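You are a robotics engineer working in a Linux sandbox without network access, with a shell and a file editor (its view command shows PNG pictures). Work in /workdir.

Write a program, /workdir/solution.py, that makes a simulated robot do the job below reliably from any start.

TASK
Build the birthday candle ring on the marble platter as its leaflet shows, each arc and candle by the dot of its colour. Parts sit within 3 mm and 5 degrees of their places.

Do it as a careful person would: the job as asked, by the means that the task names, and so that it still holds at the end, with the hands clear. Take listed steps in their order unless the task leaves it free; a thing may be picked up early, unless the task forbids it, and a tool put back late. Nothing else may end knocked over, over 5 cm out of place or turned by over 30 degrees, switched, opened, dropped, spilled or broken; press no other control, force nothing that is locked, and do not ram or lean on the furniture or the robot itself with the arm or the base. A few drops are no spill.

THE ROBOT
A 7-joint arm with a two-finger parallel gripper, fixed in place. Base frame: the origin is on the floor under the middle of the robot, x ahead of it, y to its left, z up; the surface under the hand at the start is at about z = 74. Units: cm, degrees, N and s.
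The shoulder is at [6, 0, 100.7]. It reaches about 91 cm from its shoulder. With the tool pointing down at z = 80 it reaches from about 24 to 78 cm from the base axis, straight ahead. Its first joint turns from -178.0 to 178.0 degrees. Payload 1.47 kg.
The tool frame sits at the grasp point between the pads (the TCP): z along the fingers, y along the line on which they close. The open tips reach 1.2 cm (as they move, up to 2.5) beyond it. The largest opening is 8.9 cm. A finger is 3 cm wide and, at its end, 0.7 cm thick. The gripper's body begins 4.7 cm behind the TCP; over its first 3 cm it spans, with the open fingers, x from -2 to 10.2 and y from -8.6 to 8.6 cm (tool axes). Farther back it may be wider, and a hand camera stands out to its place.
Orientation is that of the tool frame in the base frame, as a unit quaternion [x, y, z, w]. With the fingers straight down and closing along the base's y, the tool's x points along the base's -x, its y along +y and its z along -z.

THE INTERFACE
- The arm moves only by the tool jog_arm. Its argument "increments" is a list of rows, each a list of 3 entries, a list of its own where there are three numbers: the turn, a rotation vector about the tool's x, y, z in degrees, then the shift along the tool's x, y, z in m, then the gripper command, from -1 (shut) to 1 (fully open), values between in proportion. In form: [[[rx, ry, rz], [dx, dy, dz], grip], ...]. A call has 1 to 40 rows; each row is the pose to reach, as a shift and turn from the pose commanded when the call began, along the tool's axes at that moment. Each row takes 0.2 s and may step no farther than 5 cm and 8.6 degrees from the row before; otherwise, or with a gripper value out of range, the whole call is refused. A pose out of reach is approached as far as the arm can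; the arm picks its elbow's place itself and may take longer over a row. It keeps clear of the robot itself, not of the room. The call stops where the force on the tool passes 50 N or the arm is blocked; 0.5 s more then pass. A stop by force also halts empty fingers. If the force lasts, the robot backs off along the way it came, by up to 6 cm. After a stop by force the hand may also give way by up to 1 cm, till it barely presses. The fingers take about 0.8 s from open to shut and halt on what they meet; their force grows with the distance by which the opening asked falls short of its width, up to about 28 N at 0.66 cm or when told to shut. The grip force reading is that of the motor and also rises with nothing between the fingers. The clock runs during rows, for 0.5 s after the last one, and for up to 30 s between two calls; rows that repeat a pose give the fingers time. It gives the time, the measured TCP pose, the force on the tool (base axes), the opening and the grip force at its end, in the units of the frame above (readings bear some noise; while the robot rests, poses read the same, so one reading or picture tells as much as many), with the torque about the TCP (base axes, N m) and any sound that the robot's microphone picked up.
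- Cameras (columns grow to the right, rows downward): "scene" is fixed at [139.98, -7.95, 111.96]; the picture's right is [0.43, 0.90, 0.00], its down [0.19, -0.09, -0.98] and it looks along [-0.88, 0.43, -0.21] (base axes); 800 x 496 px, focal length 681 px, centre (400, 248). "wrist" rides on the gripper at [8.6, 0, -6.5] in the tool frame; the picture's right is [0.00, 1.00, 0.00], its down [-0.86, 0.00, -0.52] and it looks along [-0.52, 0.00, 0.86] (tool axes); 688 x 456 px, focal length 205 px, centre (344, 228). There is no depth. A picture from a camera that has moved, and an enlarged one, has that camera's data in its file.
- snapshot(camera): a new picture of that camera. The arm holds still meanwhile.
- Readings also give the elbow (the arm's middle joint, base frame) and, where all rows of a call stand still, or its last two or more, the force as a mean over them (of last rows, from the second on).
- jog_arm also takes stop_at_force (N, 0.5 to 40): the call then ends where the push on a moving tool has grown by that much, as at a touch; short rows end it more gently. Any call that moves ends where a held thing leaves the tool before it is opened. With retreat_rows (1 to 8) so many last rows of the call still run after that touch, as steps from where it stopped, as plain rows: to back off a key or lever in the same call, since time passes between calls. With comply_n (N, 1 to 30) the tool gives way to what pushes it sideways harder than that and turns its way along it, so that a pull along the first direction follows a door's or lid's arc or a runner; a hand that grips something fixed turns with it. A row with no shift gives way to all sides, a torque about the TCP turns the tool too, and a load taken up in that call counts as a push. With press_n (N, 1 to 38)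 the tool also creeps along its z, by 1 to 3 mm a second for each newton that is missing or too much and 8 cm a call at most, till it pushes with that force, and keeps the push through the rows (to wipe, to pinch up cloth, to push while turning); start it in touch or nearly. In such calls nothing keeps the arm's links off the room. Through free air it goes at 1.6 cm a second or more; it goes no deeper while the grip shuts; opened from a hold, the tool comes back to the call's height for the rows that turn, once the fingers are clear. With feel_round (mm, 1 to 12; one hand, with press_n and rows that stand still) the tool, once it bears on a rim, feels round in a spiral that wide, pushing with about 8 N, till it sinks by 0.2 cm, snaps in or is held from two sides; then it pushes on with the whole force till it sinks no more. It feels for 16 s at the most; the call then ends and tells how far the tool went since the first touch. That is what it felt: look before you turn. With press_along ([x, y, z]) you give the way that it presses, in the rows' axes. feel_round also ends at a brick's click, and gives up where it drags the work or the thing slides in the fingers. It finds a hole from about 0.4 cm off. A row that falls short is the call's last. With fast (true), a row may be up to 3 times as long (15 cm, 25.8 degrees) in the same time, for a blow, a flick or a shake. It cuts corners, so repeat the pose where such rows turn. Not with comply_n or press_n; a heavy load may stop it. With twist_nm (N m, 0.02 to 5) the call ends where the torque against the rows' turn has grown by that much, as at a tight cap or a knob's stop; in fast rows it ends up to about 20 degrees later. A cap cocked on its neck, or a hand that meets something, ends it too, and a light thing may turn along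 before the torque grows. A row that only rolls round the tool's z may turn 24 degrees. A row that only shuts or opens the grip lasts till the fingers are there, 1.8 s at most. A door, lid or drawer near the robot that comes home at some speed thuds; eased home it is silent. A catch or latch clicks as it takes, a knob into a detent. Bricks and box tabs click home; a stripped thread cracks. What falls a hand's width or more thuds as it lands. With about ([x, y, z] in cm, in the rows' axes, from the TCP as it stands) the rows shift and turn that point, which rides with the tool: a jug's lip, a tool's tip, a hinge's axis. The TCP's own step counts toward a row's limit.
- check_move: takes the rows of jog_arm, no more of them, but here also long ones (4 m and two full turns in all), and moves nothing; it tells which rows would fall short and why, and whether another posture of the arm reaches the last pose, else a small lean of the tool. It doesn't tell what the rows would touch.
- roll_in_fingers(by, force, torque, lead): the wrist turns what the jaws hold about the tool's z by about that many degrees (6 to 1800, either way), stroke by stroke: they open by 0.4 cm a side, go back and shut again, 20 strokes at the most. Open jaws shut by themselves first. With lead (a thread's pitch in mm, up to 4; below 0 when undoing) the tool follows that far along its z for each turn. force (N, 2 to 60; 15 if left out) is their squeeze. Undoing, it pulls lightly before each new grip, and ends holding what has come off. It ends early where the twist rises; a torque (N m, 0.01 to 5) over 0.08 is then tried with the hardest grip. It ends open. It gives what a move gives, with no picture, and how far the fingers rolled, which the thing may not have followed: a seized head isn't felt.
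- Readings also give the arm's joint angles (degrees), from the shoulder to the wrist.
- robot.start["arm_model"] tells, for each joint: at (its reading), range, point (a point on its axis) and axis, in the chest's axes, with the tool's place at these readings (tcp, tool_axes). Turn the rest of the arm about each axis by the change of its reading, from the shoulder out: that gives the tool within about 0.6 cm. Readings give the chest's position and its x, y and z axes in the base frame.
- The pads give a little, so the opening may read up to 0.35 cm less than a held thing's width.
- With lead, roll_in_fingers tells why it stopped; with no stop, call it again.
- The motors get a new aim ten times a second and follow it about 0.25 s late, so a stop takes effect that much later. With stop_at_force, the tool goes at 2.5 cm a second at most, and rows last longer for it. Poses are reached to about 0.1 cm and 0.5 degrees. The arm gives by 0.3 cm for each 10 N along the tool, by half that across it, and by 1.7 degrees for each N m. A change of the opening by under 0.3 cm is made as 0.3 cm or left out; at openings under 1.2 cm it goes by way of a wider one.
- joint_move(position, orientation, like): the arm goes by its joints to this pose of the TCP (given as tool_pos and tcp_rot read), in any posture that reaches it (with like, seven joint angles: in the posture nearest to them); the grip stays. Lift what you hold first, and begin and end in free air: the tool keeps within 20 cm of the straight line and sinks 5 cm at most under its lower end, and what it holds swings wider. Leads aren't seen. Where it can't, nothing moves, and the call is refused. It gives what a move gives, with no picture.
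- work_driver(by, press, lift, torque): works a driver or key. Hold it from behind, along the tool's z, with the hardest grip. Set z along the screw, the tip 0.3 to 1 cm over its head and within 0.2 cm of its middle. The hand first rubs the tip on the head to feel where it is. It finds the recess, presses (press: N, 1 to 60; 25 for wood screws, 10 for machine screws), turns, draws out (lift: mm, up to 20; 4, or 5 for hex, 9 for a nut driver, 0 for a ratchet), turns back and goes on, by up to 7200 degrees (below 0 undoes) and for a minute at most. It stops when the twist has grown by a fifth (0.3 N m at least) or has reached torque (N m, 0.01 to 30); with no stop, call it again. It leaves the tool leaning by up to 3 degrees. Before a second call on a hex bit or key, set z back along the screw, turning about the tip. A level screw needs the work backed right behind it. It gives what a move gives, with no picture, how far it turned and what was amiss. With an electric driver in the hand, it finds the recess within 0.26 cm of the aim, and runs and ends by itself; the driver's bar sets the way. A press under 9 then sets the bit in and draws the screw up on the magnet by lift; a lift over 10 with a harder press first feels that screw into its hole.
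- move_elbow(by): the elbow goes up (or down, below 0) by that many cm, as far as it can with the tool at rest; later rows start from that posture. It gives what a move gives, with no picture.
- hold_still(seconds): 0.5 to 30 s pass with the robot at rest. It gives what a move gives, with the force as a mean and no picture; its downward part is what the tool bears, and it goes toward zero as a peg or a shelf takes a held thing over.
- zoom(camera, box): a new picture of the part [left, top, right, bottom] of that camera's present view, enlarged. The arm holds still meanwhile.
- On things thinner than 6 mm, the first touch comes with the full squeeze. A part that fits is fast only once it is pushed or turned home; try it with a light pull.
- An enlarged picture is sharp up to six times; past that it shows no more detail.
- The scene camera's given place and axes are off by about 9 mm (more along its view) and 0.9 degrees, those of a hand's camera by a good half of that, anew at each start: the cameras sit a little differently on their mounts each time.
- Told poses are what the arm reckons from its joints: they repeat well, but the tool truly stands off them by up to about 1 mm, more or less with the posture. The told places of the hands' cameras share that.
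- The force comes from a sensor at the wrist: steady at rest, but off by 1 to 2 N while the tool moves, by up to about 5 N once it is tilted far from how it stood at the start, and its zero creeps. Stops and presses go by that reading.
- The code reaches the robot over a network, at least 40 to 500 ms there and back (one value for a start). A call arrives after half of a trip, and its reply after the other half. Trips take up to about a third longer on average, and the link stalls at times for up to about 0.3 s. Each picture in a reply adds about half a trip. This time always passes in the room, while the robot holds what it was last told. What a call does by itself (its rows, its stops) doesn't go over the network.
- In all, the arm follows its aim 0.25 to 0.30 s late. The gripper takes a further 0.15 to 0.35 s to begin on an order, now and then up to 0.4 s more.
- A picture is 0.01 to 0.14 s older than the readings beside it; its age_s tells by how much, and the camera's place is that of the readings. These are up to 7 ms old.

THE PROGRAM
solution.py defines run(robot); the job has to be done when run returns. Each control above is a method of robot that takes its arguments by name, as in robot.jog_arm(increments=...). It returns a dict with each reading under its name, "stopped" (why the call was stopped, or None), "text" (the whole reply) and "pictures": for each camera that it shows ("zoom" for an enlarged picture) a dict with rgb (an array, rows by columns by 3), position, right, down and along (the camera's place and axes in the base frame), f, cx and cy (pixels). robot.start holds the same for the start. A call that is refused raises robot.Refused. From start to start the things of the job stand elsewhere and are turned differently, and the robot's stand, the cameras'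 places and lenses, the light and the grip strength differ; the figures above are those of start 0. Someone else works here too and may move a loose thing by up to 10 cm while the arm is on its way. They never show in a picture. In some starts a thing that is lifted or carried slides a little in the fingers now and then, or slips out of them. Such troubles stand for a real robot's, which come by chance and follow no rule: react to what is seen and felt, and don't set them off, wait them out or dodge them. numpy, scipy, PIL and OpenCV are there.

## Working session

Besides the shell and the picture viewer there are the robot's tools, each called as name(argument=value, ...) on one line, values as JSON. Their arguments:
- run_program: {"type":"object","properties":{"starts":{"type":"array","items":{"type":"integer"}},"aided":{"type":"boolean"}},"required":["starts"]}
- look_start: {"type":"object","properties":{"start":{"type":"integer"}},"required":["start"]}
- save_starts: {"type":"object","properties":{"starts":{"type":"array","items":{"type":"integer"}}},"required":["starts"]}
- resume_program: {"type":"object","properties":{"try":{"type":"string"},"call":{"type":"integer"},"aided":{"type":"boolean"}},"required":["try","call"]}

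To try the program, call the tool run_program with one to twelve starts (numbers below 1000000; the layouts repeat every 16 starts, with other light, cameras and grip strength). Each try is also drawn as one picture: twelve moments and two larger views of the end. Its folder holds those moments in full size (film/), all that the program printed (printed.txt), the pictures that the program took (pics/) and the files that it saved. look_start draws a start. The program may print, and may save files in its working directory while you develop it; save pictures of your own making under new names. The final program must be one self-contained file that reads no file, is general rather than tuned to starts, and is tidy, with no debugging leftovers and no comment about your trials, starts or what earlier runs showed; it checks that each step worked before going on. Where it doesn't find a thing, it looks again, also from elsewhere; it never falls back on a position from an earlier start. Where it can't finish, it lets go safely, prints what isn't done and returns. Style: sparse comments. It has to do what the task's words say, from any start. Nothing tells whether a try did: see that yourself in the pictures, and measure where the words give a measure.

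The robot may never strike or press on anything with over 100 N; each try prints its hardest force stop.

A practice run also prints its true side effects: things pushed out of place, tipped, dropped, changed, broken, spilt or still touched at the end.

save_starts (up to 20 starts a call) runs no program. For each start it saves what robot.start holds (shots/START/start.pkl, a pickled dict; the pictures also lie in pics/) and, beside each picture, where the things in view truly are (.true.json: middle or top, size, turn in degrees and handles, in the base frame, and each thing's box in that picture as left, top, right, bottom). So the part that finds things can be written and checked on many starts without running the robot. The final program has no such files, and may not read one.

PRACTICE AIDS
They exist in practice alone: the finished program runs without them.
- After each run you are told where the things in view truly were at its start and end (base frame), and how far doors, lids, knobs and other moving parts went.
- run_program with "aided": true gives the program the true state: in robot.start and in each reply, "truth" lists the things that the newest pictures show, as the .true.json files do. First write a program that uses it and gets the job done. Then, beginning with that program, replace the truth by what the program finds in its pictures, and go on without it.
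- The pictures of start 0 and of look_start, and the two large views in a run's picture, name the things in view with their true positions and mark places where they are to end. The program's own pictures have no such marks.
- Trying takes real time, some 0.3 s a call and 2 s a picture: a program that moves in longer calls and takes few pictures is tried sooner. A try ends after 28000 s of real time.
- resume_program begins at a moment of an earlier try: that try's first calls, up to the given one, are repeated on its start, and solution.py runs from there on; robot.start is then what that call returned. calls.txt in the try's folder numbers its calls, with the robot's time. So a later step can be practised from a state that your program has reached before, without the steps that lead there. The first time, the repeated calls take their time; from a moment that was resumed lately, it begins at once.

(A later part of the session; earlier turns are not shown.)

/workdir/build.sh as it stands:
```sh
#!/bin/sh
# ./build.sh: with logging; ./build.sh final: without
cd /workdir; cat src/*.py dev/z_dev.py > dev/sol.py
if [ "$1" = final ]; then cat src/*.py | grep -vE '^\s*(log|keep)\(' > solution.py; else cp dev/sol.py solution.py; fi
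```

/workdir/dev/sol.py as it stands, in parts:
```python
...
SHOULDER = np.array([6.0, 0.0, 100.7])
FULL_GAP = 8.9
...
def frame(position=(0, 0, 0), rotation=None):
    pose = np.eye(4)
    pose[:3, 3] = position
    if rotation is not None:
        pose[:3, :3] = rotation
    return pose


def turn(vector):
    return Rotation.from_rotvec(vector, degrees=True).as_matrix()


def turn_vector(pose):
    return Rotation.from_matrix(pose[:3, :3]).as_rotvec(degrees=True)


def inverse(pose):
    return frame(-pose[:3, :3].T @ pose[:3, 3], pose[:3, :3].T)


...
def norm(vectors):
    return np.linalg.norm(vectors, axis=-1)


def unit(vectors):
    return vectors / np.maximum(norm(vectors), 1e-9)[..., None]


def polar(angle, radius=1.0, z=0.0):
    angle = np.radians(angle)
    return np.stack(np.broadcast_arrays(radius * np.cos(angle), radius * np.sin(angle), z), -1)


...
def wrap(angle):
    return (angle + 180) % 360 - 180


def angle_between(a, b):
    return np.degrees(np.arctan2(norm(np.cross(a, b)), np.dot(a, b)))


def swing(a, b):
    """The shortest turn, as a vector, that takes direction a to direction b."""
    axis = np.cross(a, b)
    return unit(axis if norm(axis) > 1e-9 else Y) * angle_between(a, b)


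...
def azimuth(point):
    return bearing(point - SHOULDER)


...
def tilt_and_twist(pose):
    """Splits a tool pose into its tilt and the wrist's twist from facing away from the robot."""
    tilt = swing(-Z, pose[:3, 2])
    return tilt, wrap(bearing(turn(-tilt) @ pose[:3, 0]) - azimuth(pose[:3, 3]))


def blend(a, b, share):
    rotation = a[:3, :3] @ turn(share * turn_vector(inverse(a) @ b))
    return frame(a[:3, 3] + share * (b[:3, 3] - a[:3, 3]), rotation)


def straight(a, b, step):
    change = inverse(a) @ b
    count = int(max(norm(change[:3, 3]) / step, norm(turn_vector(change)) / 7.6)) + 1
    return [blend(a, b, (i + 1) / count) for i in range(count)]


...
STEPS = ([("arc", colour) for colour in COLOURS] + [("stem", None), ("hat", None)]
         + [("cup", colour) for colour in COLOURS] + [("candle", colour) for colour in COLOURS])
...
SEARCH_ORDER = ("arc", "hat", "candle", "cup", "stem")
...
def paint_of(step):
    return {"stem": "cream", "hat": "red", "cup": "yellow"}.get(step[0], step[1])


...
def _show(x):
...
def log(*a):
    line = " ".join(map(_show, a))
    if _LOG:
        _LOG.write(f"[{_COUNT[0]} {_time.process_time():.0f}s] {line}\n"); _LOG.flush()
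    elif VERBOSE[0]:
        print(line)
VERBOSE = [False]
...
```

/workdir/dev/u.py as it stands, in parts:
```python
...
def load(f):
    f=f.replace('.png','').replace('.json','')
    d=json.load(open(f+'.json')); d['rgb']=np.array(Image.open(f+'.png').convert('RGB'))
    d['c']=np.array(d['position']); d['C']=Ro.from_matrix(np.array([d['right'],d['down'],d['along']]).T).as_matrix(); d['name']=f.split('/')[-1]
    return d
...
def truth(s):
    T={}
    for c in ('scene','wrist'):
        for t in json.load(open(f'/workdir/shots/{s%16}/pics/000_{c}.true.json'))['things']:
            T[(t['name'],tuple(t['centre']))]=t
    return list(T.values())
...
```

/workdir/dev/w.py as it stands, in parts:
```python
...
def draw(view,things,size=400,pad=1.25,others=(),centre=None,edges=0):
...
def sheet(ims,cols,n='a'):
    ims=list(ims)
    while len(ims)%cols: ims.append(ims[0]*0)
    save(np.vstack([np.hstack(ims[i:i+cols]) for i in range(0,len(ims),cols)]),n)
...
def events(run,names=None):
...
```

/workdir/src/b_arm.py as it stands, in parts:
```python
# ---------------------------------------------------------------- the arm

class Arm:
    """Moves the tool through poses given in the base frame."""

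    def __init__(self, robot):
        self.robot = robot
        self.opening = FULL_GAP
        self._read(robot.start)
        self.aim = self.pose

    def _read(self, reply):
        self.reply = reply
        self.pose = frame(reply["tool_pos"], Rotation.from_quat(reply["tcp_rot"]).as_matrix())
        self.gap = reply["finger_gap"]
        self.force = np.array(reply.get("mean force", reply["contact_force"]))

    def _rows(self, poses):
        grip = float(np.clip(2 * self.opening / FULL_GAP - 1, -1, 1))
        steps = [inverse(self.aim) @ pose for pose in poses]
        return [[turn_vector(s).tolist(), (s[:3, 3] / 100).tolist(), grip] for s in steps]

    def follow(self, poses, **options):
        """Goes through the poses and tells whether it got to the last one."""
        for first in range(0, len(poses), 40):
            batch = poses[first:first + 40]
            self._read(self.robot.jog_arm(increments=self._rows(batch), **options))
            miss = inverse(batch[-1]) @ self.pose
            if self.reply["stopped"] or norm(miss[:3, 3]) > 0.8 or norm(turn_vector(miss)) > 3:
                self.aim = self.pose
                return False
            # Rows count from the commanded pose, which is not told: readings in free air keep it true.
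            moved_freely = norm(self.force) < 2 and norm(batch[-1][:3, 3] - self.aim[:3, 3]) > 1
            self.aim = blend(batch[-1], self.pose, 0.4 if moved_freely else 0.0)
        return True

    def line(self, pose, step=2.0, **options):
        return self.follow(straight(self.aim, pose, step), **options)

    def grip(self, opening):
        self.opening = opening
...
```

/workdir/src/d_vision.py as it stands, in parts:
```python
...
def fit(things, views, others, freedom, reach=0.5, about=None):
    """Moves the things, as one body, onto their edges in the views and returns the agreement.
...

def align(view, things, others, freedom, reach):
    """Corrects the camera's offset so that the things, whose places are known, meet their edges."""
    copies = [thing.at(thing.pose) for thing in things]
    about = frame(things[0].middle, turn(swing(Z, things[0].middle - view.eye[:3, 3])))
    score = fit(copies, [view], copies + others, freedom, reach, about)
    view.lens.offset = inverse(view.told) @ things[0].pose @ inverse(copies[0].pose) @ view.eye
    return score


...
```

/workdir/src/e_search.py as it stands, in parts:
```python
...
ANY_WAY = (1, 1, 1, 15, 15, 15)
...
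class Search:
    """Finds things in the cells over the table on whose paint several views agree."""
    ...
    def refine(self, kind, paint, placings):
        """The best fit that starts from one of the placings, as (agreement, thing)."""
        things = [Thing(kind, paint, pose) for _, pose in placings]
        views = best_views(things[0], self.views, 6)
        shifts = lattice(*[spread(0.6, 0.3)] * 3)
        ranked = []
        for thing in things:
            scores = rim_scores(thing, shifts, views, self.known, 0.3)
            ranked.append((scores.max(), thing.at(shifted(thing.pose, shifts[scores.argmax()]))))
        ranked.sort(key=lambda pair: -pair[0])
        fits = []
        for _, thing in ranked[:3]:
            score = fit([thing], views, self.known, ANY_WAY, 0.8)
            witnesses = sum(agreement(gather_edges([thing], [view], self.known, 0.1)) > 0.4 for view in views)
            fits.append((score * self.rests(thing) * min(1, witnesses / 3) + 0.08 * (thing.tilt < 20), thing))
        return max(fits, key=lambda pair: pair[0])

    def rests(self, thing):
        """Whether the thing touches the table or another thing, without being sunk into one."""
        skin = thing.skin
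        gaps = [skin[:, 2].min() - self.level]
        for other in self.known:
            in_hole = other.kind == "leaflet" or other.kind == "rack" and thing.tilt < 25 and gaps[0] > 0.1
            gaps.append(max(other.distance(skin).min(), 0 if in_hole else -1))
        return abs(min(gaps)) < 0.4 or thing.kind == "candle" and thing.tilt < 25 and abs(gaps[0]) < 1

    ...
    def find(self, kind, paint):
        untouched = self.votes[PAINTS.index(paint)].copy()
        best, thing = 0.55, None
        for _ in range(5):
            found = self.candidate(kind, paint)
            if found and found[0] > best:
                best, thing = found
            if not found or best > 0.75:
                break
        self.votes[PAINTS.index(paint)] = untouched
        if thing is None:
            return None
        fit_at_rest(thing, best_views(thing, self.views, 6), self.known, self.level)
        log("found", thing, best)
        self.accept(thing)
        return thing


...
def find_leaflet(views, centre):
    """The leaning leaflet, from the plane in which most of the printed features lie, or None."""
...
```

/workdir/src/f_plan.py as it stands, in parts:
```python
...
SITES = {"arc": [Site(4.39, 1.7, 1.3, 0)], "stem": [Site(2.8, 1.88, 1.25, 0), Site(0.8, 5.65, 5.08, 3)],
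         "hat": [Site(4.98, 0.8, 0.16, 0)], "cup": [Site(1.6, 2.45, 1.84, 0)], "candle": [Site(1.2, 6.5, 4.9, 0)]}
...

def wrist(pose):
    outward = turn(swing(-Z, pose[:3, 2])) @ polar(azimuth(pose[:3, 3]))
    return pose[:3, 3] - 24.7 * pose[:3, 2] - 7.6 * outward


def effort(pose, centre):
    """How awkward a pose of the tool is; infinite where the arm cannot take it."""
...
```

```bash
cd /workdir && grep -vE "joints|check" runs/008_start13/log.txt | sed -n 1,100p | grep -vE "found <(yellow|red|blue|green) candle" | cut -c1-140
```

```text
[2 1s] squared [-96.0, -44.4, 60.0, 114.9, 37.3, 91.0, 135.8] [-12.0, -14.5, 0.9, 117.6, 0.1, 77.0, 169.0]
[55 2s] platter [44.2,-23.63,73.98]r[0.0,0.0,48.6] [0.01,0.01,0.02,0.03,0.02,0.11] [0.07,-0.41,0.32]r[0.2,-0.5,0.2]
[55 4s] leaflet 440 [69.12,-26.65,87.23] -91.74 38.74
[55 6s] found <wood rack [43.92,-43.46,73.98] t0.0 b-7> 0.93
[55 15s] found <red arc [36.79,-2.37,73.98] t0.0 b-51> 0.99
[55 15s] found <blue arc [27.7,-2.25,73.98] t0.0 b-54> 1.03
[55 16s] found <green arc [49.0,-0.6,73.98] t0.0 b-20> 1.01
[55 18s] found <red hat [24.7,-16.97,73.98] t0.0 b142> 0.97
[55 20s] found <yellow cup [26.64,-50.56,73.98] t0.0 b-124> 0.98
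[55 20s] found <yellow cup [28.62,-32.08,73.98] t0.0 b-165> 1.00
[55 20s] found <yellow cup [21.7,-34.36,73.98] t0.0 b125> 0.98
[55 21s] found <yellow cup [28.86,-24.59,73.98] t0.0 b142> 0.97
[55 22s] found <cream stem [56.89,-41.66,74.84] t74.3 b13> 0.83
[56 23s] scene 0.92 [-0.88,-0.84,-1.68]r[0.2,-0.5,0.4]
[56 23s] TROUBLE ('arc', 'yellow') the part is not to be seen
[87 23s] platter [44.21,-23.65,73.96]r[0.0,0.0,48.6] [0.02,0.02,0.07,0.04] [0.07,-0.41,0.32]r[0.2,-0.5,0.2]
[87 26s] leaflet 417 [69.13,-26.22,87.21] -91.76 37.84
[87 28s] found <wood rack [43.94,-43.46,73.96] t0.0 b-36> 0.93
[87 36s] found <yellow arc [20.8,-1.69,73.62] t2.0 b-53> 0.72
[87 37s] found <red arc [36.79,-2.37,73.96] t0.0 b-51> 0.97
[87 38s] found <blue arc [27.69,-2.25,73.96] t0.0 b-54> 1.02
[87 38s] found <green arc [49.0,-0.6,73.96] t0.0 b-20> 1.01
[87 39s] found <red hat [24.7,-16.98,73.96] t0.0 b-174> 0.97
[87 40s] found <yellow cup [26.64,-50.57,73.96] t0.0 b-127> 1.00
[87 40s] found <yellow cup [21.7,-34.36,73.96] t0.0 b114> 0.98
[87 41s] found <yellow cup [28.64,-32.1,73.96] t0.0 b170> 1.00
[87 41s] found <yellow cup [28.86,-24.58,73.96] t0.0 b154> 0.94
[87 42s] found <cream stem [56.91,-41.66,74.8] t73.8 b14> 0.83
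[89 43s] PLAN <yellow arc [20.8,-1.69,73.62] t2.0 b-53> ('arc', 'yellow') 3.29 5.89 [2.0,-91.0] [0.0,-18.0]
[92 43s] look <yellow arc [20.77,-1.6,73.82] t0.6 b-54> 0.53 [-0.03,0.09,0.2]
[95 43s] at grasp [-0.04,-0.03,0.04]r[-0.1,-0.1,0.0] [0.1,0.6,-0.3]
[96 43s] gap 4.31 [0.06,0.51,-0.01]
[97 43s] gripped 0.41 [-0.0,-0.06,0.0]r[0.0,0.0,0.7]
[100 43s] platter 0.81 [-0.03,0.04,-0.0]
[102 43s] hold 4.31 0.83 wrist 0.41 0.18 side 0.32 0.56 [-0.49,0.0,-0.09]r[-0.1,-1.6,0.0]
[104 43s] STOP stopped in row 12: the force on the tool changed by as much as was asked; the commanded pose now lies on the row's line, as f
[104 43s] pushed [0.01,-0.0,1.29] [-0.2,0.5,-1.0]
[105 43s] felt [0.0,-0.3,0.89] [1.2,0.57,6.84]
[107 44s] platter 0.81 [-0.05,-0.04,-0.0]
[109 44s] hold 4.31 0.83 wrist 0.28 0.47 side 0.25 0.61 [0.24,-0.01,-0.17]r[-0.2,-6.1,-0.1]
[109 44s] SLID
[111 44s] STOP stopped in row 9: the force on the tool changed by as much as was asked; the commanded pose now lies on the row's line, as fa
[111 44s] pushed [-0.27,-0.08,1.33] [-0.5,0.7,-0.7]
[112 44s] felt [0.21,0.39,1.06] [0.46,0.6,6.88]
[114 44s] platter 0.81 [0.03,0.03,-0.0]
[116 44s] hold 4.31 0.82 wrist 0.30 0.46 side 0.40 0.69 [0.15,-0.01,-0.08]r[-0.2,-4.1,-0.1]
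[116 44s] SLID
[118 44s] STOP stopped in row 9: the force on the tool changed by as much as was asked; the commanded pose now lies on the row's line, as fa
[118 44s] pushed [-0.02,0.03,1.35] [-0.3,0.4,-1.0]
[119 44s] felt [-0.18,0.49,0.97] [0.81,0.35,6.95]
[120 44s] TROUBLE ('arc', 'yellow') the part does not go into its seat
[121 44s] STOP stopped in row 10: the force on the tool changed by as much as was asked; the commanded pose now lies on the row's line, as f
[124 44s] squared [107.0, -55.8, -89.7, 104.2, 113.8, -77.9, -113.3] [-11.9, -5.5, -9.1, 134.3, -4.9, 40.9, 18.3]
[154 45s] platter [44.15,-23.66,73.98]r[0.0,0.0,48.6] [0.01,0.03,0.03] [0.07,-0.41,0.32]r[0.2,-0.5,0.2]
[154 47s] leaflet 424 [69.14,-25.92,87.23] -91.81 37.22
[154 49s] found <wood rack [43.92,-43.45,73.98] t0.0 b-14> 0.92
[154 52s] found <yellow arc [44.59,-23.26,78.67] t16.4 b17> 0.95
[154 52s] found <red arc [36.8,-2.37,73.98] t0.0 b-51> 0.98
[154 53s] found <blue arc [27.68,-2.28,73.67] t1.7 b-54> 1.03
[154 54s] found <green arc [49.0,-0.61,73.98] t0.0 b-20> 1.02
[154 54s] found <red hat [24.72,-16.99,73.98] t0.0 b131> 0.97
[154 55s] found <yellow cup [26.64,-50.57,73.98] t0.0 b-131> 0.97
[154 56s] found <yellow cup [28.63,-32.1,73.98] t0.0 b164> 1.00
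[154 56s] found <yellow cup [21.71,-34.37,73.98] t0.0 b123> 0.97
[154 56s] found <yellow cup [28.88,-24.6,73.98] t0.0 b165> 0.94
[154 57s] found <cream stem [56.91,-41.68,74.79] t73.4 b14> 0.83
[156 58s] PLAN <yellow arc [44.59,-23.26,78.67] t16.4 b17> ('arc', 'yellow') 3.14 5.89 [16.0,-6.0] [0.0,-18.0]
[159 58s] look <yellow arc [44.53,-23.24,78.62] t16.0 b17> 0.93 [-0.05,0.02,-0.05]
[162 58s] at grasp [-0.01,-0.0,0.03]r[0.1,0.1,0.2] [0.2,0.4,-0.3]
[163 58s] gap 4.36 [0.45,0.48,-0.02]
[164 58s] gripped 0.88 [-0.02,-0.01,0.0]r[0.1,-0.1,0.6]
[167 58s] platter 0.78 [-0.01,0.07,-0.0]
[169 58s] hold 4.36 0.85 wrist 0.92 0.89 side 0.66 0.85 [0.02,-0.01,-0.03]r[0.0,-0.2,0.1]
[171 58s] pushed [0.02,0.0,-0.05] [-2.2,2.5,6.5]
[174 58s] sits ('arc', 'yellow') 0.85 0.02 0.74
[176 59s] PLAN <red arc [36.8,-2.37,73.98] t0.0 b-51> ('arc', 'red') 3.53 5.89 [0.0,85.0] [0.0,78.0]
[179 59s] look <red arc [36.75,-2.38,73.98] t0.0 b-51> 0.88 [-0.05,-0.02,-0.0]
[182 59s] at grasp [-0.02,0.03,-0.0]r[-0.1,-0.1,0.1] [0.6,0.9,-0.3]
[183 59s] gap 4.36 [0.59,0.56,0.01]
[184 59s] gripped 0.85 [-0.01,0.02,-0.0]r[0.0,0.0,-0.6]
[187 59s] platter 0.73 [0.01,-0.01,0.0]
[189 59s] hold 4.36 0.80 wrist 0.95 0.94 side 0.85 0.87 [0.0,0.0,-0.0]r[0.0,0.0,-0.0]
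[191 59s] STOP stopped in row 14: the force on the tool changed by as much as was asked; the commanded pose now lies on the row's line, as f
[191 59s] pushed [-0.07,-0.13,0.83] [-1.5,-1.2,-0.6]
[192 59s] STOP stopped in row 2: it sank and bears again, or is held from two sides; the commanded pose is now the measured one [0.0,0.3,0.4
[192 59s] felt [-0.08,-0.02,-0.06] [-1.08,0.44,5.88]
[195 59s] sits ('arc', 'red') 0.90 0.02 0.43
[197 60s] PLAN <blue arc [27.68,-2.28,73.67] t1.7 b-54> ('arc', 'blue') 3.25 5.89 [2.0,84.0] [0.0,-5.0]
```

```bash
cd /workdir/dev && export OMP_NUM_THREADS=1 OPENBLAS_NUM_THREADS=1 && cat > t14.py <<'E'
from w import *
ims=[]
for e in events('008_start13',('look','gripped','hold')):
    if e.call>120: break
    ims.append(draw(e.view,[e.thing],400,others=e.others))
    if e.name=='hold': ims.append(draw(e.side,[e.thing],400,pad=1.6,others=e.others))
sheet(ims,4)
E
python3 t14.py
```

```text
(no output)
```

View /workdir/v/a.png

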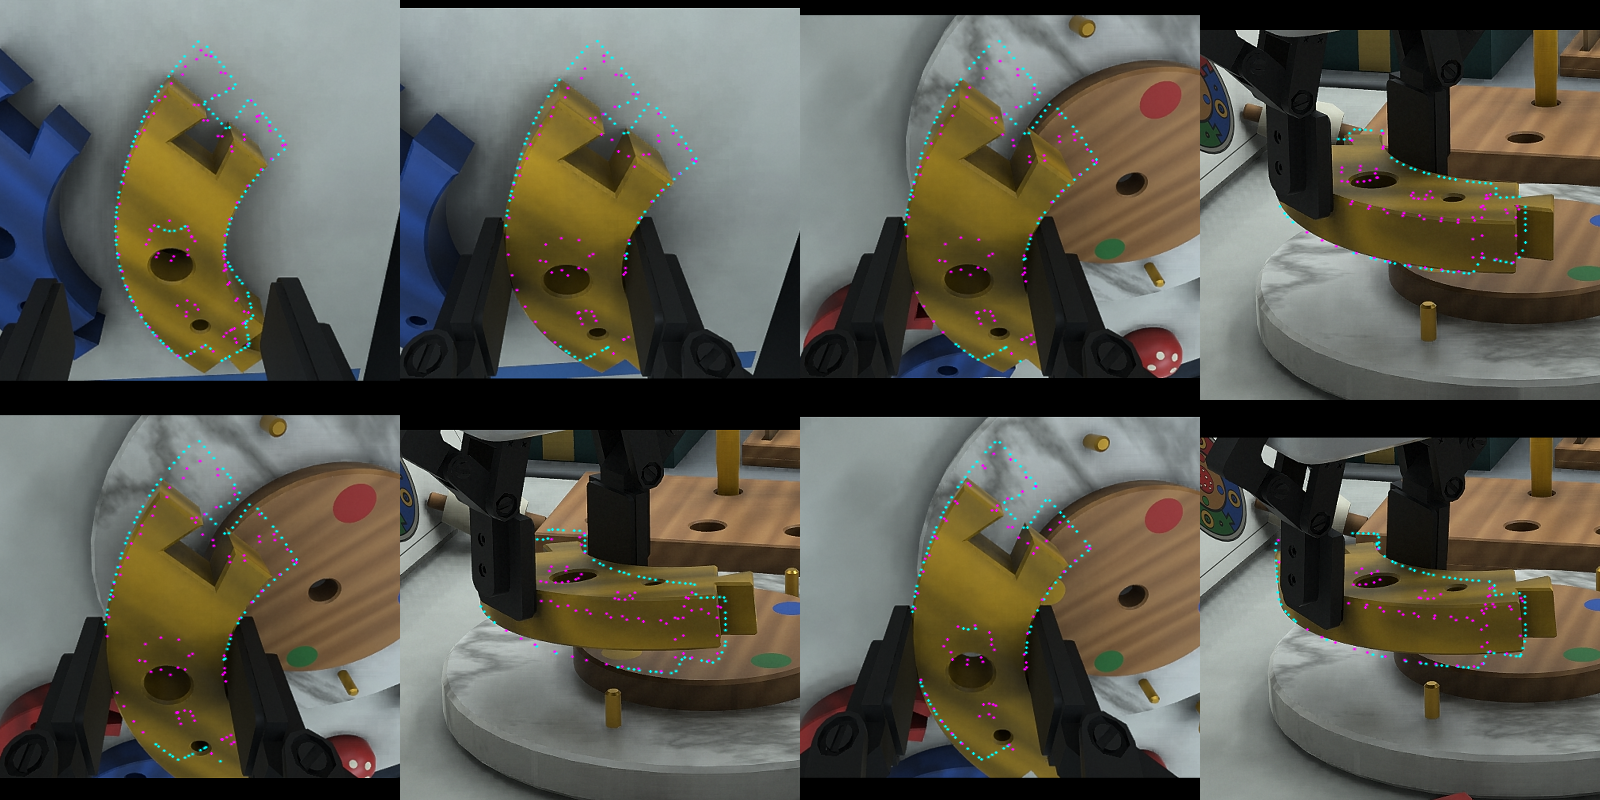

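```bash
cd /workdir && grep -E "^\[(24[0-9]|25[0-3]) " runs/008_start13/log.txt | cut -c1-200; cd dev; export OMP_NUM_THREADS=1 OPENBLAS_NUM_THREADS=1; cat t11.py; cat > t15.py <<'E'
from w import *
for s in range(16):
    T=truth(s); P=[t for t in T if 'platter' in t['name']][0]; a0=azimuth(np.array(P['centre']))
    out=[]
    for t in T:
        c=np.array(t['centre'])
        if any(k in t['name'] for k in('arc','cup','stem','hat','candle')) and 'rack' not in t['name']:
            out.append((wrap(azimuth(c)-a0),norm((c-SHOULDER)[:2])))
    o=np.array(out); lf=[t for t in T if 'leaflet' in t['name']]
    print(s,len(o),'platter r',round(norm((np.array(P['centre'])-SHOULDER)[:2])),'az',round(a0),'| az',o[:,0].min().round(),o[:,0].max().round(),'r',o[:,1].min().round(),o[:,1].max().round(),'nearest az',o[o[:,1].argmin(),0].round())
E
python3 t15.py
```

```text
[243 62s] joints [-173,-51,122,93,56,51,-32] [30.8,-1.39,116.99] [57.81,-39.58,84.33]
[247 62s] joints [-173,-50,122,94,56,50,-112] [30.7,-1.59,117.19] [57.81,-39.58,84.33]
[248 62s] examined 0.89 <cream stem [56.81,-41.61,74.83] t74.9 b12> 0.51 <cream stem [62.58,-40.5,76.01] t97.6 b-170>
[249 65s] check would fall short: row 26, 27, 28, 29, 30, 31, 32, 33, 34, 35 (row 26: joint 1, 7 at its end (1 is at the shoulder); short by 0.1 cm and 108.0 degrees; another posture of the arm reache
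[250 65s] check would fall short: row 26, 27, 28, 29, 30, 31, 32, 33, 34, 35 (row 26: joint 1, 7 at its end (1 is at the shoulder); short by 0.1 cm and 108.0 degrees; another posture of the arm reache
[251 65s] check would fall short: row 25, 26, 27, 28, 29, 30, 31, 32, 33, 34 (row 25: joint 1, 7 at its end (1 is at the shoulder); short by 0.1 cm and 108.0 degrees; another posture of the arm reache
[252 65s] check would fall short: row 27, 28, 29, 30, 31, 32, 33, 34, 35, 36 (row 27: joint 1, 7 at its end (1 is at the shoulder); short by 0.2 cm and 106.0 degrees; another posture of the arm reache
[252 65s] TROUBLE ('stem', None) the part cannot be gripped where it is
from w import *
import sys
for s in map(int,sys.argv[1:]):
    off,white,hub,q=pickle.load(open('cals.pkl','rb'))[s]
    T=[Thing(*x) for x in pickle.load(open(f'/tmp/known{s}.pkl','rb'))]
    W=World(); W.set_platter(shifted(hub,-Z*3.2),q); W.fixtures=[t for t in T if t.kind in('rack','leaflet')]; W.loose=[t for t in T if t.kind in SITES]; o=[]; t0=time.time()
    for step in STEPS:
        t=max([t for t in W.loose if (t.kind,t.paint)==(step[0],paint_of(step))],key=lambda p:p.tilt+norm(p.middle-SHOULDER))
        steps=[x for x in STEPS if x[0]=='cup' and x not in W.seated] if step[0]=='cup' else [step]
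        P=plans(W,t,{x:W.seat(x) for x in steps}); W.loose.remove(t)
        if P:
            p=P[0]; a,b=[tilt_and_twist(x) for x in (t.pose@p.hold,p.put)]; step=p.target
            o.append(f'{t.kind[:2]}{p.cost:.1f}'+(f'(o{p.opening-p.site.width:.1f} t{norm(a[0]):.0f},{norm(b[0]):.0f} w{a[1]:.0f},{b[1]:.0f})' if p.cost>4.5 else ''))
        else: o.append(f'{t.kind}:NONE(r{norm((t.middle-SHOULDER)[:2]):.0f} t{t.tilt:.0f} b{wrap(bearing(t.pose[:3,2])-azimuth(t.middle)):.0f})'); step=steps[0]
        W.seated[step]=t.at(W.seat(step))
    print(s,*o,f'{time.time()-t0:.0f}s',flush=True)
0 14 platter r 54 az 61 | az -32.0 28.0 r 32.0 79.0 nearest az 20.0
1 14 platter r 55 az 73 | az -33.0 27.0 r 37.0 71.0 nearest az 1.0
2 14 platter r 55 az 65 | az -32.0 27.0 r 32.0 76.0 nearest az 25.0
3 14 platter r 51 az 77 | az -43.0 32.0 r 33.0 66.0 nearest az 6.0
4 14 platter r 47 az -42 | az -29.0 33.0 r 24.0 72.0 nearest az 16.0
5 14 platter r 58 az 68 | az -33.0 25.0 r 37.0 80.0 nearest az 22.0
6 14 platter r 47 az -44 | az -29.0 30.0 r 23.0 70.0 nearest az 21.0
7 15 platter r 48 az -45 | az -25.0 32.0 r 24.0 77.0 nearest az 22.0
8 14 platter r 55 az 62 | az -36.0 25.0 r 33.0 83.0 nearest az 20.0
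9 14 platter r 57 az 67 | az -26.0 23.0 r 36.0 80.0 nearest az 22.0
10 15 platter r 54 az 61 | az -34.0 27.0 r 33.0 79.0 nearest az 21.0
11 14 platter r 40 az -29 | az -35.0 49.0 r 21.0 67.0 nearest az -3.0
12 14 platter r 51 az 64 | az -27.0 31.0 r 32.0 81.0 nearest az 26.0
13 15 platter r 45 az -32 | az -36.0 35.0 r 21.0 71.0 nearest az 29.0
14 14 platter r 54 az 66 | az -32.0 27.0 r 30.0 74.0 nearest az 4.0
15 14 platter r 57 az 56 | az -31.0 24.0 r 33.0 82.0 nearest az 18.0
```

```bash
cd /workdir && grep -E "joints|squared" runs/008_start13/log.txt | sed -n 1,52p | cut -c1-110 | sed -E 's/ [0-9]+s\] joints//' ; python3 - <<'E'
import pickle
d=pickle.load(open('/workdir/shots/0/start.pkl','rb'))
print(d['arm_model'])
E
```

```text
[2 1s] squared [-96.0, -44.4, 60.0, 114.9, 37.3, 91.0, 135.8] [-12.0, -14.5, 0.9, 117.6, 0.1, 77.0, 169.0]
[4 [13,-35,-23,148,-24,36,17] [-5.8,-4.88,127.6] [47.08,-8.02,102.08]
[7 [24,-34,-20,148,-20,35,15] [-4.38,-6.7,127.8] [47.76,2.88,102.08]
[11 [-6,-2,-26,124,-1,57,100] [9.41,-2.71,130.1] [43.68,-24.4,93.6]
[24 [-5,-2,-27,125,-1,57,1] [9.32,-2.71,130.21] [43.68,-24.4,93.6]
[27 [5,-34,-8,166,-11,15,8] [-5.89,-1.8,127.9] [44.38,0.0,93.88]
[30 [-24,-34,-12,166,-18,15,12] [-5.39,3.92,127.9] [38.19,-20.9,93.88]
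[33 [-54,-34,-17,166,-26,16,18] [-2.51,9.2,127.7] [21.61,-35.06,93.88]
[36 [-42,-4,-31,131,-4,24,3] [6.01,-3.6,130.2] [21.66,-51.17,97.24]
[39 [-28,0,-19,127,0,25,0] [9.6,-3.81,130.0] [43.88,-40.59,97.24]
[42 [-15,0,-6,127,0,25,0] [10.92,-1.9,129.99] [57.84,-19.88,97.24]
[45 [-3,-4,6,131,0,25,0] [9.29,0.4,130.29] [59.44,2.82,97.24]
[48 [-28,-9,12,156,-11,-22,10] [6.79,0.8,130.39] [55.15,-11.33,98.26]
[51 [-36,-9,6,156,-8,-22,7] [6.69,0.12,130.49] [50.54,-23.67,98.26]
[54 [-45,-9,2,156,-2,-21,2] [6.49,-0.2,130.49] [42.9,-34.39,98.26]
[59 [0,-34,1,166,2,14,-1] [-5.8,0.1,127.99] [44.38,0.8,93.86]
[62 [-29,-34,-4,166,-6,14,4] [-4.5,5.51,128.0] [38.62,-20.23,93.86]
[65 [-59,-34,-8,166,-13,14,9] [-0.8,9.91,127.99] [22.34,-34.73,93.86]
[68 [-54,-4,-18,131,-2,25,1] [6.6,-3.49,130.31] [22.72,-50.84,97.22]
[71 [-40,0,-6,127,0,25,0] [9.71,-3.79,130.01] [44.71,-39.79,97.22]
[74 [-26,0,6,127,0,25,0] [11.11,-1.78,129.99] [58.24,-18.79,97.22]
[77 [-13,-4,17,131,2,24,-1] [9.49,0.79,130.3] [59.37,3.93,97.22]
[80 [-19,-9,6,156,-4,-22,4] [6.71,0.3,130.51] [55.37,-10.31,98.24]
[83 [-27,-9,0,156,-1,-22,1] [6.52,-0.3,130.49] [51.02,-22.74,98.24]
[86 [-36,-9,-4,156,5,-21,-4] [6.1,-0.48,130.51] [43.6,-33.61,98.24]
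[91 [81,-24,-72,153,141,-39,-42] [9.3,-11.0,128.2] [28.22,-2.63,81.52]
[99 [115,-64,-103,95,116,-76,-116] [21.99,-22.09,112.6] [49.13,-17.87,83.2]
[124 44s] squared [107.0, -55.8, -89.7, 104.2, 113.8, -77.9, -113.3] [-11.9, -5.5, -9.1, 134.3, -4.9, 40.9, 18
[126 [0,-34,2,166,2,15,-1] [-5.8,0.11,127.99] [44.38,0.78,93.84]
[129 [-29,-34,-4,166,-5,14,3] [-4.49,5.49,128.01] [38.61,-20.25,93.84]
[132 [-59,-34,-8,166,-13,15,9] [-0.81,10.0,127.9] [22.32,-34.74,93.84]
[135 [-55,-4,-17,131,-2,24,2] [6.5,-3.3,130.31] [22.7,-50.84,97.19]
[138 [-40,0,-5,127,0,25,0] [9.7,-3.81,130.0] [44.69,-39.81,97.19]
[141 [-26,0,7,127,0,25,0] [11.02,-1.81,130.01] [58.23,-18.82,97.19]
[144 [-13,-4,17,131,2,24,-1] [9.48,0.81,130.3] [59.37,3.91,97.19]
[147 [-15,-9,3,156,-2,-22,2] [6.61,0.08,130.49] [55.37,-10.33,98.22]
[150 [-24,-9,-2,156,2,-22,-2] [6.42,-0.41,130.49] [51.01,-22.75,98.22]
[153 [-33,-9,-8,156,6,-22,-5] [5.91,-0.8,130.48] [43.59,-33.63,98.22]
[158 [-136,-32,113,116,19,64,-6] [21.89,8.59,124.41] [48.73,-16.15,85.7]
[166 [-138,-26,113,126,33,48,-6] [20.3,6.29,126.0] [49.07,-17.87,83.23]
[178 [-72,-2,67,146,2,35,-87] [11.0,0.3,130.0] [44.26,-3.79,81.63]
[186 [-76,28,46,114,-27,50,-59] [13.71,-15.59,124.89] [49.39,-29.09,83.23]
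[199 [-58,-30,57,163,40,41,-113] [3.21,12.69,127.5] [34.93,-4.12,81.54]
[207 [-146,-26,102,132,36,48,-22] [20.49,3.69,126.39] [38.67,-28.87,83.23]
[220 [-112,-48,107,117,54,61,31] [19.3,18.98,119.28] [55.84,2.7,81.63]
[228 [-96,-12,67,147,18,39,-94] [11.31,3.7,129.81] [38.21,-18.8,83.23]
[239 [-170,-56,115,93,64,55,45] [32.0,-0.08,115.22] [57.81,-39.58,84.33]
[243 [-173,-51,122,93,56,51,-32] [30.8,-1.39,116.99] [57.81,-39.58,84.33]
[247 [-173,-50,122,94,56,50,-112] [30.7,-1.59,117.19] [57.81,-39.58,84.33]
[254 65s] squared [-171.1, -45.5, 116.2, 90.2, 49.9, 58.2, -107.7] [-37.9, 26.9, 0.6, 93.3, -0.1, 44.9, -79.9]
[256 [-15,-35,22,165,33,17,-23] [-5.8,5.11,127.5] [44.38,0.71,93.87]
[259 [-42,-34,14,166,22,15,-15] [-2.21,9.2,127.8] [38.57,-20.3,93.87]
{'at': [84.29, -11.41, 0.45, 115.85, 0.09, 75.55, -95.25], 'range': [[-175.0, 175.0], [-116.0, 118.0], [-175.0, 175.0], [-3.0, 181.0], [-175.0, 175.0], [-95.0, 178.0], [-175.0, 175.0]], 'point': [[6.0, 0.0, 0.0], [6.0, 0.0, 0.0], [5.42, -5.77, 28.72], [5.89, -0.64, 29.76], [9.12, 34.31, 28.72], [9.12, 34.31, 28.72], [9.82, 41.88, 19.03]], 'axis': [[0.0, 0.0, 1.0], [-0.995, 0.0995, 0.0], [-0.0197, -0.1969, 0.9802], [-0.9958, 0.0918, -0.0015], [0.0893, 0.9643, -0.2494], [-0.9957, 0.0922, 0.0], [0.0001, 0.0003, -1.0]], 'slides': [False, False, False, False, False, False, False], 'tcp': [9.82, 41.88, 4.05], 'tool_axes': [[-1.0, 0.0007, -0.0001], [0.0007, 1.0, 0.0003], [0.0001, 0.0003, -1.0]]}
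```

```bash
cd /workdir && cp -r src /tmp/src_008 && python3 - <<'E'
import re
def sub(path, old, new, count=1):
    s=open(path).read(); assert old in s, (path, old[:60]); open(path,'w').write(s.replace(old,new,count))

# ---- arm
open('src/b_arm.py','w').write('''# ---------------------------------------------------------------- the arm

UPPER_ARM, FOREARM = 29.77, 35.12


def wrist(pose):
    outward = turn(swing(-Z, pose[:3, 2])) @ polar(azimuth(pose[:3, 3]))
    return pose[:3, 3] - 24.7 * pose[:3, 2] - 7.6 * outward


def plain_posture(pose):
    """Joint angles that keep the whole arm in the upright plane through the shoulder and the tool."""
    heading, line = azimuth(pose[:3, 3]), wrist(pose) - SHOULDER
    rise, fall = (np.degrees(np.arccos(np.clip((a * a + line @ line - b * b) / (2 * a * norm(line)), -1, 1)))
                  for a, b in ((UPPER_ARM, FOREARM), (FOREARM, UPPER_ARM)))
    upper, fore = angle_between(Z, line) - rise - 10.2, angle_between(Z, line) + fall + 12.7
    hand = 90 + angle_between(polar(heading), pose[:3, 2])
    return [float(angle) for angle in (heading, upper, 0, fore - upper, 0, hand - fore, -tilt_and_twist(pose)[1])]


class Arm:
    """Moves the tool through poses given in the base frame."""

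    def __init__(self, robot):
        self.robot = robot
        self.opening = FULL_GAP
        self._read(robot.start)
        self.aim = self.pose

    def _read(self, reply):
        self.reply = reply
        self.pose = frame(reply["tool_pos"], Rotation.from_quat(reply["tcp_rot"]).as_matrix())
        self.gap = reply["finger_gap"]
        self.force = np.array(reply.get("mean force", reply["contact_force"]))

    def _rows(self, poses):
        grip = float(np.clip(2 * self.opening / FULL_GAP - 1, -1, 1))
        rows, vector = [], np.zeros(3)
        for step in inverse(self.aim) @ np.array(poses):
            short_way = turn_vector(step)
            long_way = short_way - 360 * unit(short_way)
            vector = long_way if norm(long_way - vector) < norm(short_way - vector) else short_way
            rows.append([vector.tolist(), (step[:3, 3] / 100).tolist(), grip])
        return rows

    def follow(self, poses, **options):
        """Goes through the poses and tells whether it got to the last one."""
        size = 40 if all(norm(turn_vector(inverse(self.aim) @ pose)) < 80 for pose in poses) else 22
        for first in range(0, len(poses), size):
            batch = poses[first:first + size]
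            self._read(self.robot.jog_arm(increments=self._rows(batch), **options))
            miss = inverse(batch[-1]) @ self.pose
            if self.reply["stopped"] or norm(miss[:3, 3]) > 0.8 or norm(turn_vector(miss)) > 3:
                self.aim = self.pose
                return False
            # Rows count from the commanded pose, which is not told: readings in free air keep it true.
            moved_freely = norm(self.force) < 2 and norm(batch[-1][:3, 3] - self.aim[:3, 3]) > 1
            self.aim = blend(batch[-1], self.pose, 0.4 if moved_freely else 0.0)
        return True

    def line(self, pose, step=2.0, **options):
        return self.follow(straight(self.aim, pose, step), **options)

    def grip(self, opening):
        self.opening = opening
        self.follow([self.aim] * 3)

    def can_follow(self, poses):
        picks = np.unique(np.linspace(0, len(poses) - 1, 40).round().astype(int))
        try:
            reply = self.robot.check_move(increments=self._rows([poses[i] for i in picks]))
        except self.robot.Refused:
            return False
        log("check", reply["text"][:300]) if str(reply.get("would fall short", "")).startswith("row") else None
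        return not str(reply.get("would fall short", "")).startswith("row")

    def swing_to(self, pose):
        """Goes by the joints, which also undoes any drift of the elbow; only for moves high in the air."""
        orientation = Rotation.from_matrix(pose[:3, :3]).as_quat().tolist()
        try:
            self._read(self.robot.joint_move(position=pose[:3, 3].tolist(), orientation=orientation,
                                             like=plain_posture(pose)))
        except self.robot.Refused as refusal:
            log("swing refused", self.reply["joint angles"], refusal)
            return False
        log("swung", np.round(self.reply["joint angles"]).astype(int), np.round(plain_posture(pose)).astype(int), inverse(pose) @ self.pose)
        self.aim = self.pose
        return not self.reply["stopped"]


''')
sub('src/f_plan.py','''def wrist(pose):
    outward = turn(swing(-Z, pose[:3, 2])) @ polar(azimuth(pose[:3, 3]))
    return pose[:3, 3] - 24.7 * pose[:3, 2] - 7.6 * outward


''','')

# ---- vision: arcs
sub('src/d_vision.py','''def align(view, things, others, freedom, reach):''','''def fit_part(thing, views, others, freedom, reach, about=None):
    """Like fit, but also tries an arc further round its own circle, where its long edges match just as well."""
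    start, best = thing.pose, (-1.0, thing.pose)
    for angle in (0, -6, 6, -12, 12) if thing.kind == "arc" else (0,):
        thing.pose = start @ frame(rotation=turn(Z * angle))
        best = max(best, (fit([thing], views, others, freedom, reach, about), thing.pose), key=lambda pair: pair[0])
        if not 0.25 < best[0] < 0.76:
            break
    score, thing.pose = best
    return score


def align(view, things, others, freedom, reach):''')
sub('src/e_search.py','''            score = fit([thing], views, self.known, ANY_WAY, 0.8)''','''            score = fit_part(thing, views, self.known, ANY_WAY, 0.8)''')
sub('src/e_search.py','''        for other in self.known:
            in_hole''','''        for other in self.known:
            if other.kind == thing.kind and norm(other.middle - thing.middle) < 1.2:
                return False
            in_hole''')
sub('src/e_search.py','for _ in range(5):','for _ in range(8):')
E
./build.sh; cd dev; cat > t16.py <<'E'
from w import *
import sys,sol
sol.VERBOSE[0]=len(sys.argv)>2
for e in events(sys.argv[1],('survey',)):
    t0=time.time(); V=e.views; L=V[0].lens
    for v in V: v.lens=L
    K=[t for t in e.things if t.kind in('marble','hub','dot','pin')]; c=K[0].pose[:3,3]
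    K+=[t for t in e.things if t.kind in SITES and norm((t.pose[:3,3]-c)[:2])<8 and t.tilt<.01]
    lf=find_leaflet(V,c); S=Search(V,c,46,K+[lf]); S.find('rack','wood')
    need=[(s[0],paint_of(s)) for s in STEPS]
    for t in K:
        if (t.kind,t.paint) in need: need.remove((t.kind,t.paint))
    out=[]
    for k,p in sorted(need,key=lambda s:SEARCH_ORDER.index(s[0])):
        t=S.find(k,p)
        if t is None or k=='cup': out.append(sol._show(t) if t else f'NO {p} {k}')
    print(e.call,*out,round(time.time()-t0))
E
export OMP_NUM_THREADS=1 OPENBLAS_NUM_THREADS=1; python3 t16.py 008_start12 & python3 t16.py 008_start13 | head -2 ; wait; python3 -c "
from u import *
print([t['centre'] for t in truth(12) if 'cup' in t['name']])"
```

```text
54 <yellow cup [35.95,61.9,73.99] t0.0 b66> <yellow cup [46.62,70.18,73.99] t0.0 b56> <yellow cup [54.44,50.51,73.99] t0.0 b50> <yellow cup [55.55,38.62,73.99] t0.0 b-46> 15
159 <yellow cup [35.95,61.92,73.98] t0.0 b57> <yellow cup [46.62,70.2,73.98] t0.0 b58> <yellow cup [54.42,50.52,73.98] t0.0 b61> <yellow cup [55.56,38.62,73.98] t0.0 b-36> 18
55 <yellow cup [26.64,-50.56,73.98] t0.0 b-124> <yellow cup [21.7,-34.36,73.98] t0.0 b125> <yellow cup [28.62,-32.08,73.98] t0.0 b-165> <yellow cup [28.86,-24.59,73.98] t0.0 b142> 19
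87 <yellow cup [26.64,-50.57,73.96] t0.0 b-127> <yellow cup [21.7,-34.36,73.96] t0.0 b114> <yellow cup [28.64,-32.1,73.96] t0.0 b170> <yellow cup [28.86,-24.58,73.96] t0.0 b154> 23
[[46.6, 70.1, 75.4], [55.5, 38.6, 75.4], [35.9, 61.9, 75.4], [54.4, 50.5, 75.4]]
```

```bash
cd /workdir && python3 - <<'E'
import re,glob,collections,numpy as np
D=collections.defaultdict(list)
for f in glob.glob('runs/00[78]_*/log.txt'):
    kind=None
    for l in open(f):
        m=re.search(r'look <\w+ (\w+) .*?> (\S+) \[(.*)\]',l)
        if m: kind=m[1]; D['look',kind].append(float(m[2])); D['lookshift',kind].append(np.linalg.norm(eval(m[3])))
        m=re.search(r"sits \('(\w+)'.*\) (\S+) (\S+) (\S+)",l)
        if m: D['sits',m[1]].append(float(m[2])); D['sitshift',m[1]].append(float(m[3])); D['sitturn',m[1]].append(float(m[4]))
        m=re.search(r"\] (gripped|host|platter) (\d\S+)",l)
        if m: D[m[1],kind].append(float(m[2]))
        m=re.search(r"\] gap (\S+)",l)
        if m: D['gap',kind].append(float(m[1]))
for k in sorted(D): v=np.sort(D[k]); print(k,len(v),v[:3].round(2),np.median(v).round(2),v[-3:].round(2))
E
```

```text
('gap', 'arc') 36 [0.   4.31 4.31] 4.36 [4.37 4.37 4.37]
('gap', 'candle') 24 [1.15 1.15 1.15] 1.16 [1.2  1.21 1.21]
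('gap', 'cup') 26 [1.52 1.52 1.52] 1.55 [1.61 1.61 1.61]
('gap', 'hat') 7 [4.84 4.84 4.92] 4.95 [4.96 4.96 5.01]
('gap', 'stem') 7 [0.79 2.72 2.75] 2.76 [2.76 2.76 2.8 ]
('gripped', 'arc') 35 [0.41 0.57 0.62] 0.81 [0.91 0.92 0.92]
('gripped', 'candle') 24 [0.51 0.51 0.52] 0.72 [0.78 0.82 0.82]
('gripped', 'cup') 26 [0.   0.78 0.78] 0.86 [0.89 0.9  0.91]
('gripped', 'hat') 7 [0.67 0.68 0.71] 0.71 [0.72 0.74 0.74]
('gripped', 'stem') 7 [0.57 0.58 0.6 ] 0.65 [0.66 0.74 0.85]
('host', 'candle') 24 [0.87 0.89 0.9 ] 0.92 [0.94 0.94 0.95]
('host', 'cup') 28 [0.   0.47 0.55] 0.76 [0.89 0.9  0.93]
('look', 'arc') 36 [0.53 0.73 0.75] 0.84 [0.92 0.93 0.93]
('look', 'candle') 24 [0.7  0.7  0.71] 0.86 [0.93 0.93 0.94]
('look', 'cup') 28 [0.   0.09 0.77] 0.9 [0.93 0.94 0.96]
('look', 'hat') 7 [0.75 0.77 0.78] 0.81 [0.82 0.82 0.83]
('look', 'stem') 7 [0.75 0.85 0.9 ] 0.91 [0.96 0.97 0.98]
('lookshift', 'arc') 36 [0.01 0.01 0.01] 0.05 [0.13 0.2  0.22]
('lookshift', 'candle') 24 [0.01 0.01 0.01] 0.06 [0.09 0.09 0.1 ]
('lookshift', 'cup') 28 [0.   0.01 0.01] 0.06 [0.16 0.16 0.77]
('lookshift', 'hat') 7 [0.02 0.05 0.05] 0.06 [0.06 0.08 0.17]
('lookshift', 'stem') 7 [0.02 0.03 0.04] 0.05 [0.06 0.07 0.17]
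('platter', 'arc') 38 [0.62 0.65 0.7 ] 0.76 [0.83 0.84 0.85]
('platter', 'candle') 24 [0.67 0.69 0.69] 0.78 [0.81 0.82 0.83]
('platter', 'cup') 28 [0.6  0.62 0.63] 0.76 [0.82 0.83 0.85]
('platter', 'hat') 7 [0.71 0.74 0.74] 0.74 [0.76 0.76 0.77]
('platter', 'stem') 7 [0.66 0.7  0.71] 0.71 [0.72 0.74 0.76]
('sits', 'arc') 68 [0.73 0.73 0.78] 0.86 [0.92 0.92 0.93]
('sits', 'candle') 28 [0.78 0.81 0.83] 0.86 [0.91 0.91 0.92]
('sits', 'cup') 30 [0.8  0.84 0.89] 0.92 [0.94 0.95 0.96]
('sits', 'hat') 7 [0.84 0.85 0.86] 0.86 [0.87 0.87 0.88]
('sits', 'stem') 7 [0.93 0.94 0.95] 0.95 [0.96 0.97 0.97]
('sitshift', 'arc') 68 [0.02 0.02 0.02] 0.05 [0.16 0.19 0.21]
('sitshift', 'candle') 28 [0.02 0.03 0.04] 0.07 [0.12 0.13 0.2 ]
('sitshift', 'cup') 30 [0.01 0.02 0.02] 0.06 [0.12 0.12 0.13]
('sitshift', 'hat') 7 [0.03 0.06 0.09] 0.09 [0.12 0.12 0.13]
('sitshift', 'stem') 7 [0.02 0.03 0.03] 0.03 [0.05 0.07 0.08]
('sitturn', 'arc') 68 [0.2  0.23 0.26] 0.55 [1.5  1.51 1.52]
('sitturn', 'candle') 28 [0.01 0.02 0.06] 0.27 [0.68 0.83 0.85]
('sitturn', 'cup') 30 [0.01 0.06 0.06] 0.24 [0.61 0.73 0.99]
('sitturn', 'hat') 7 [0.37 0.44 0.5 ] 0.57 [0.79 1.45 1.53]
('sitturn', 'stem') 7 [0.05 0.09 0.23] 0.26 [0.29 0.32 0.74]
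```

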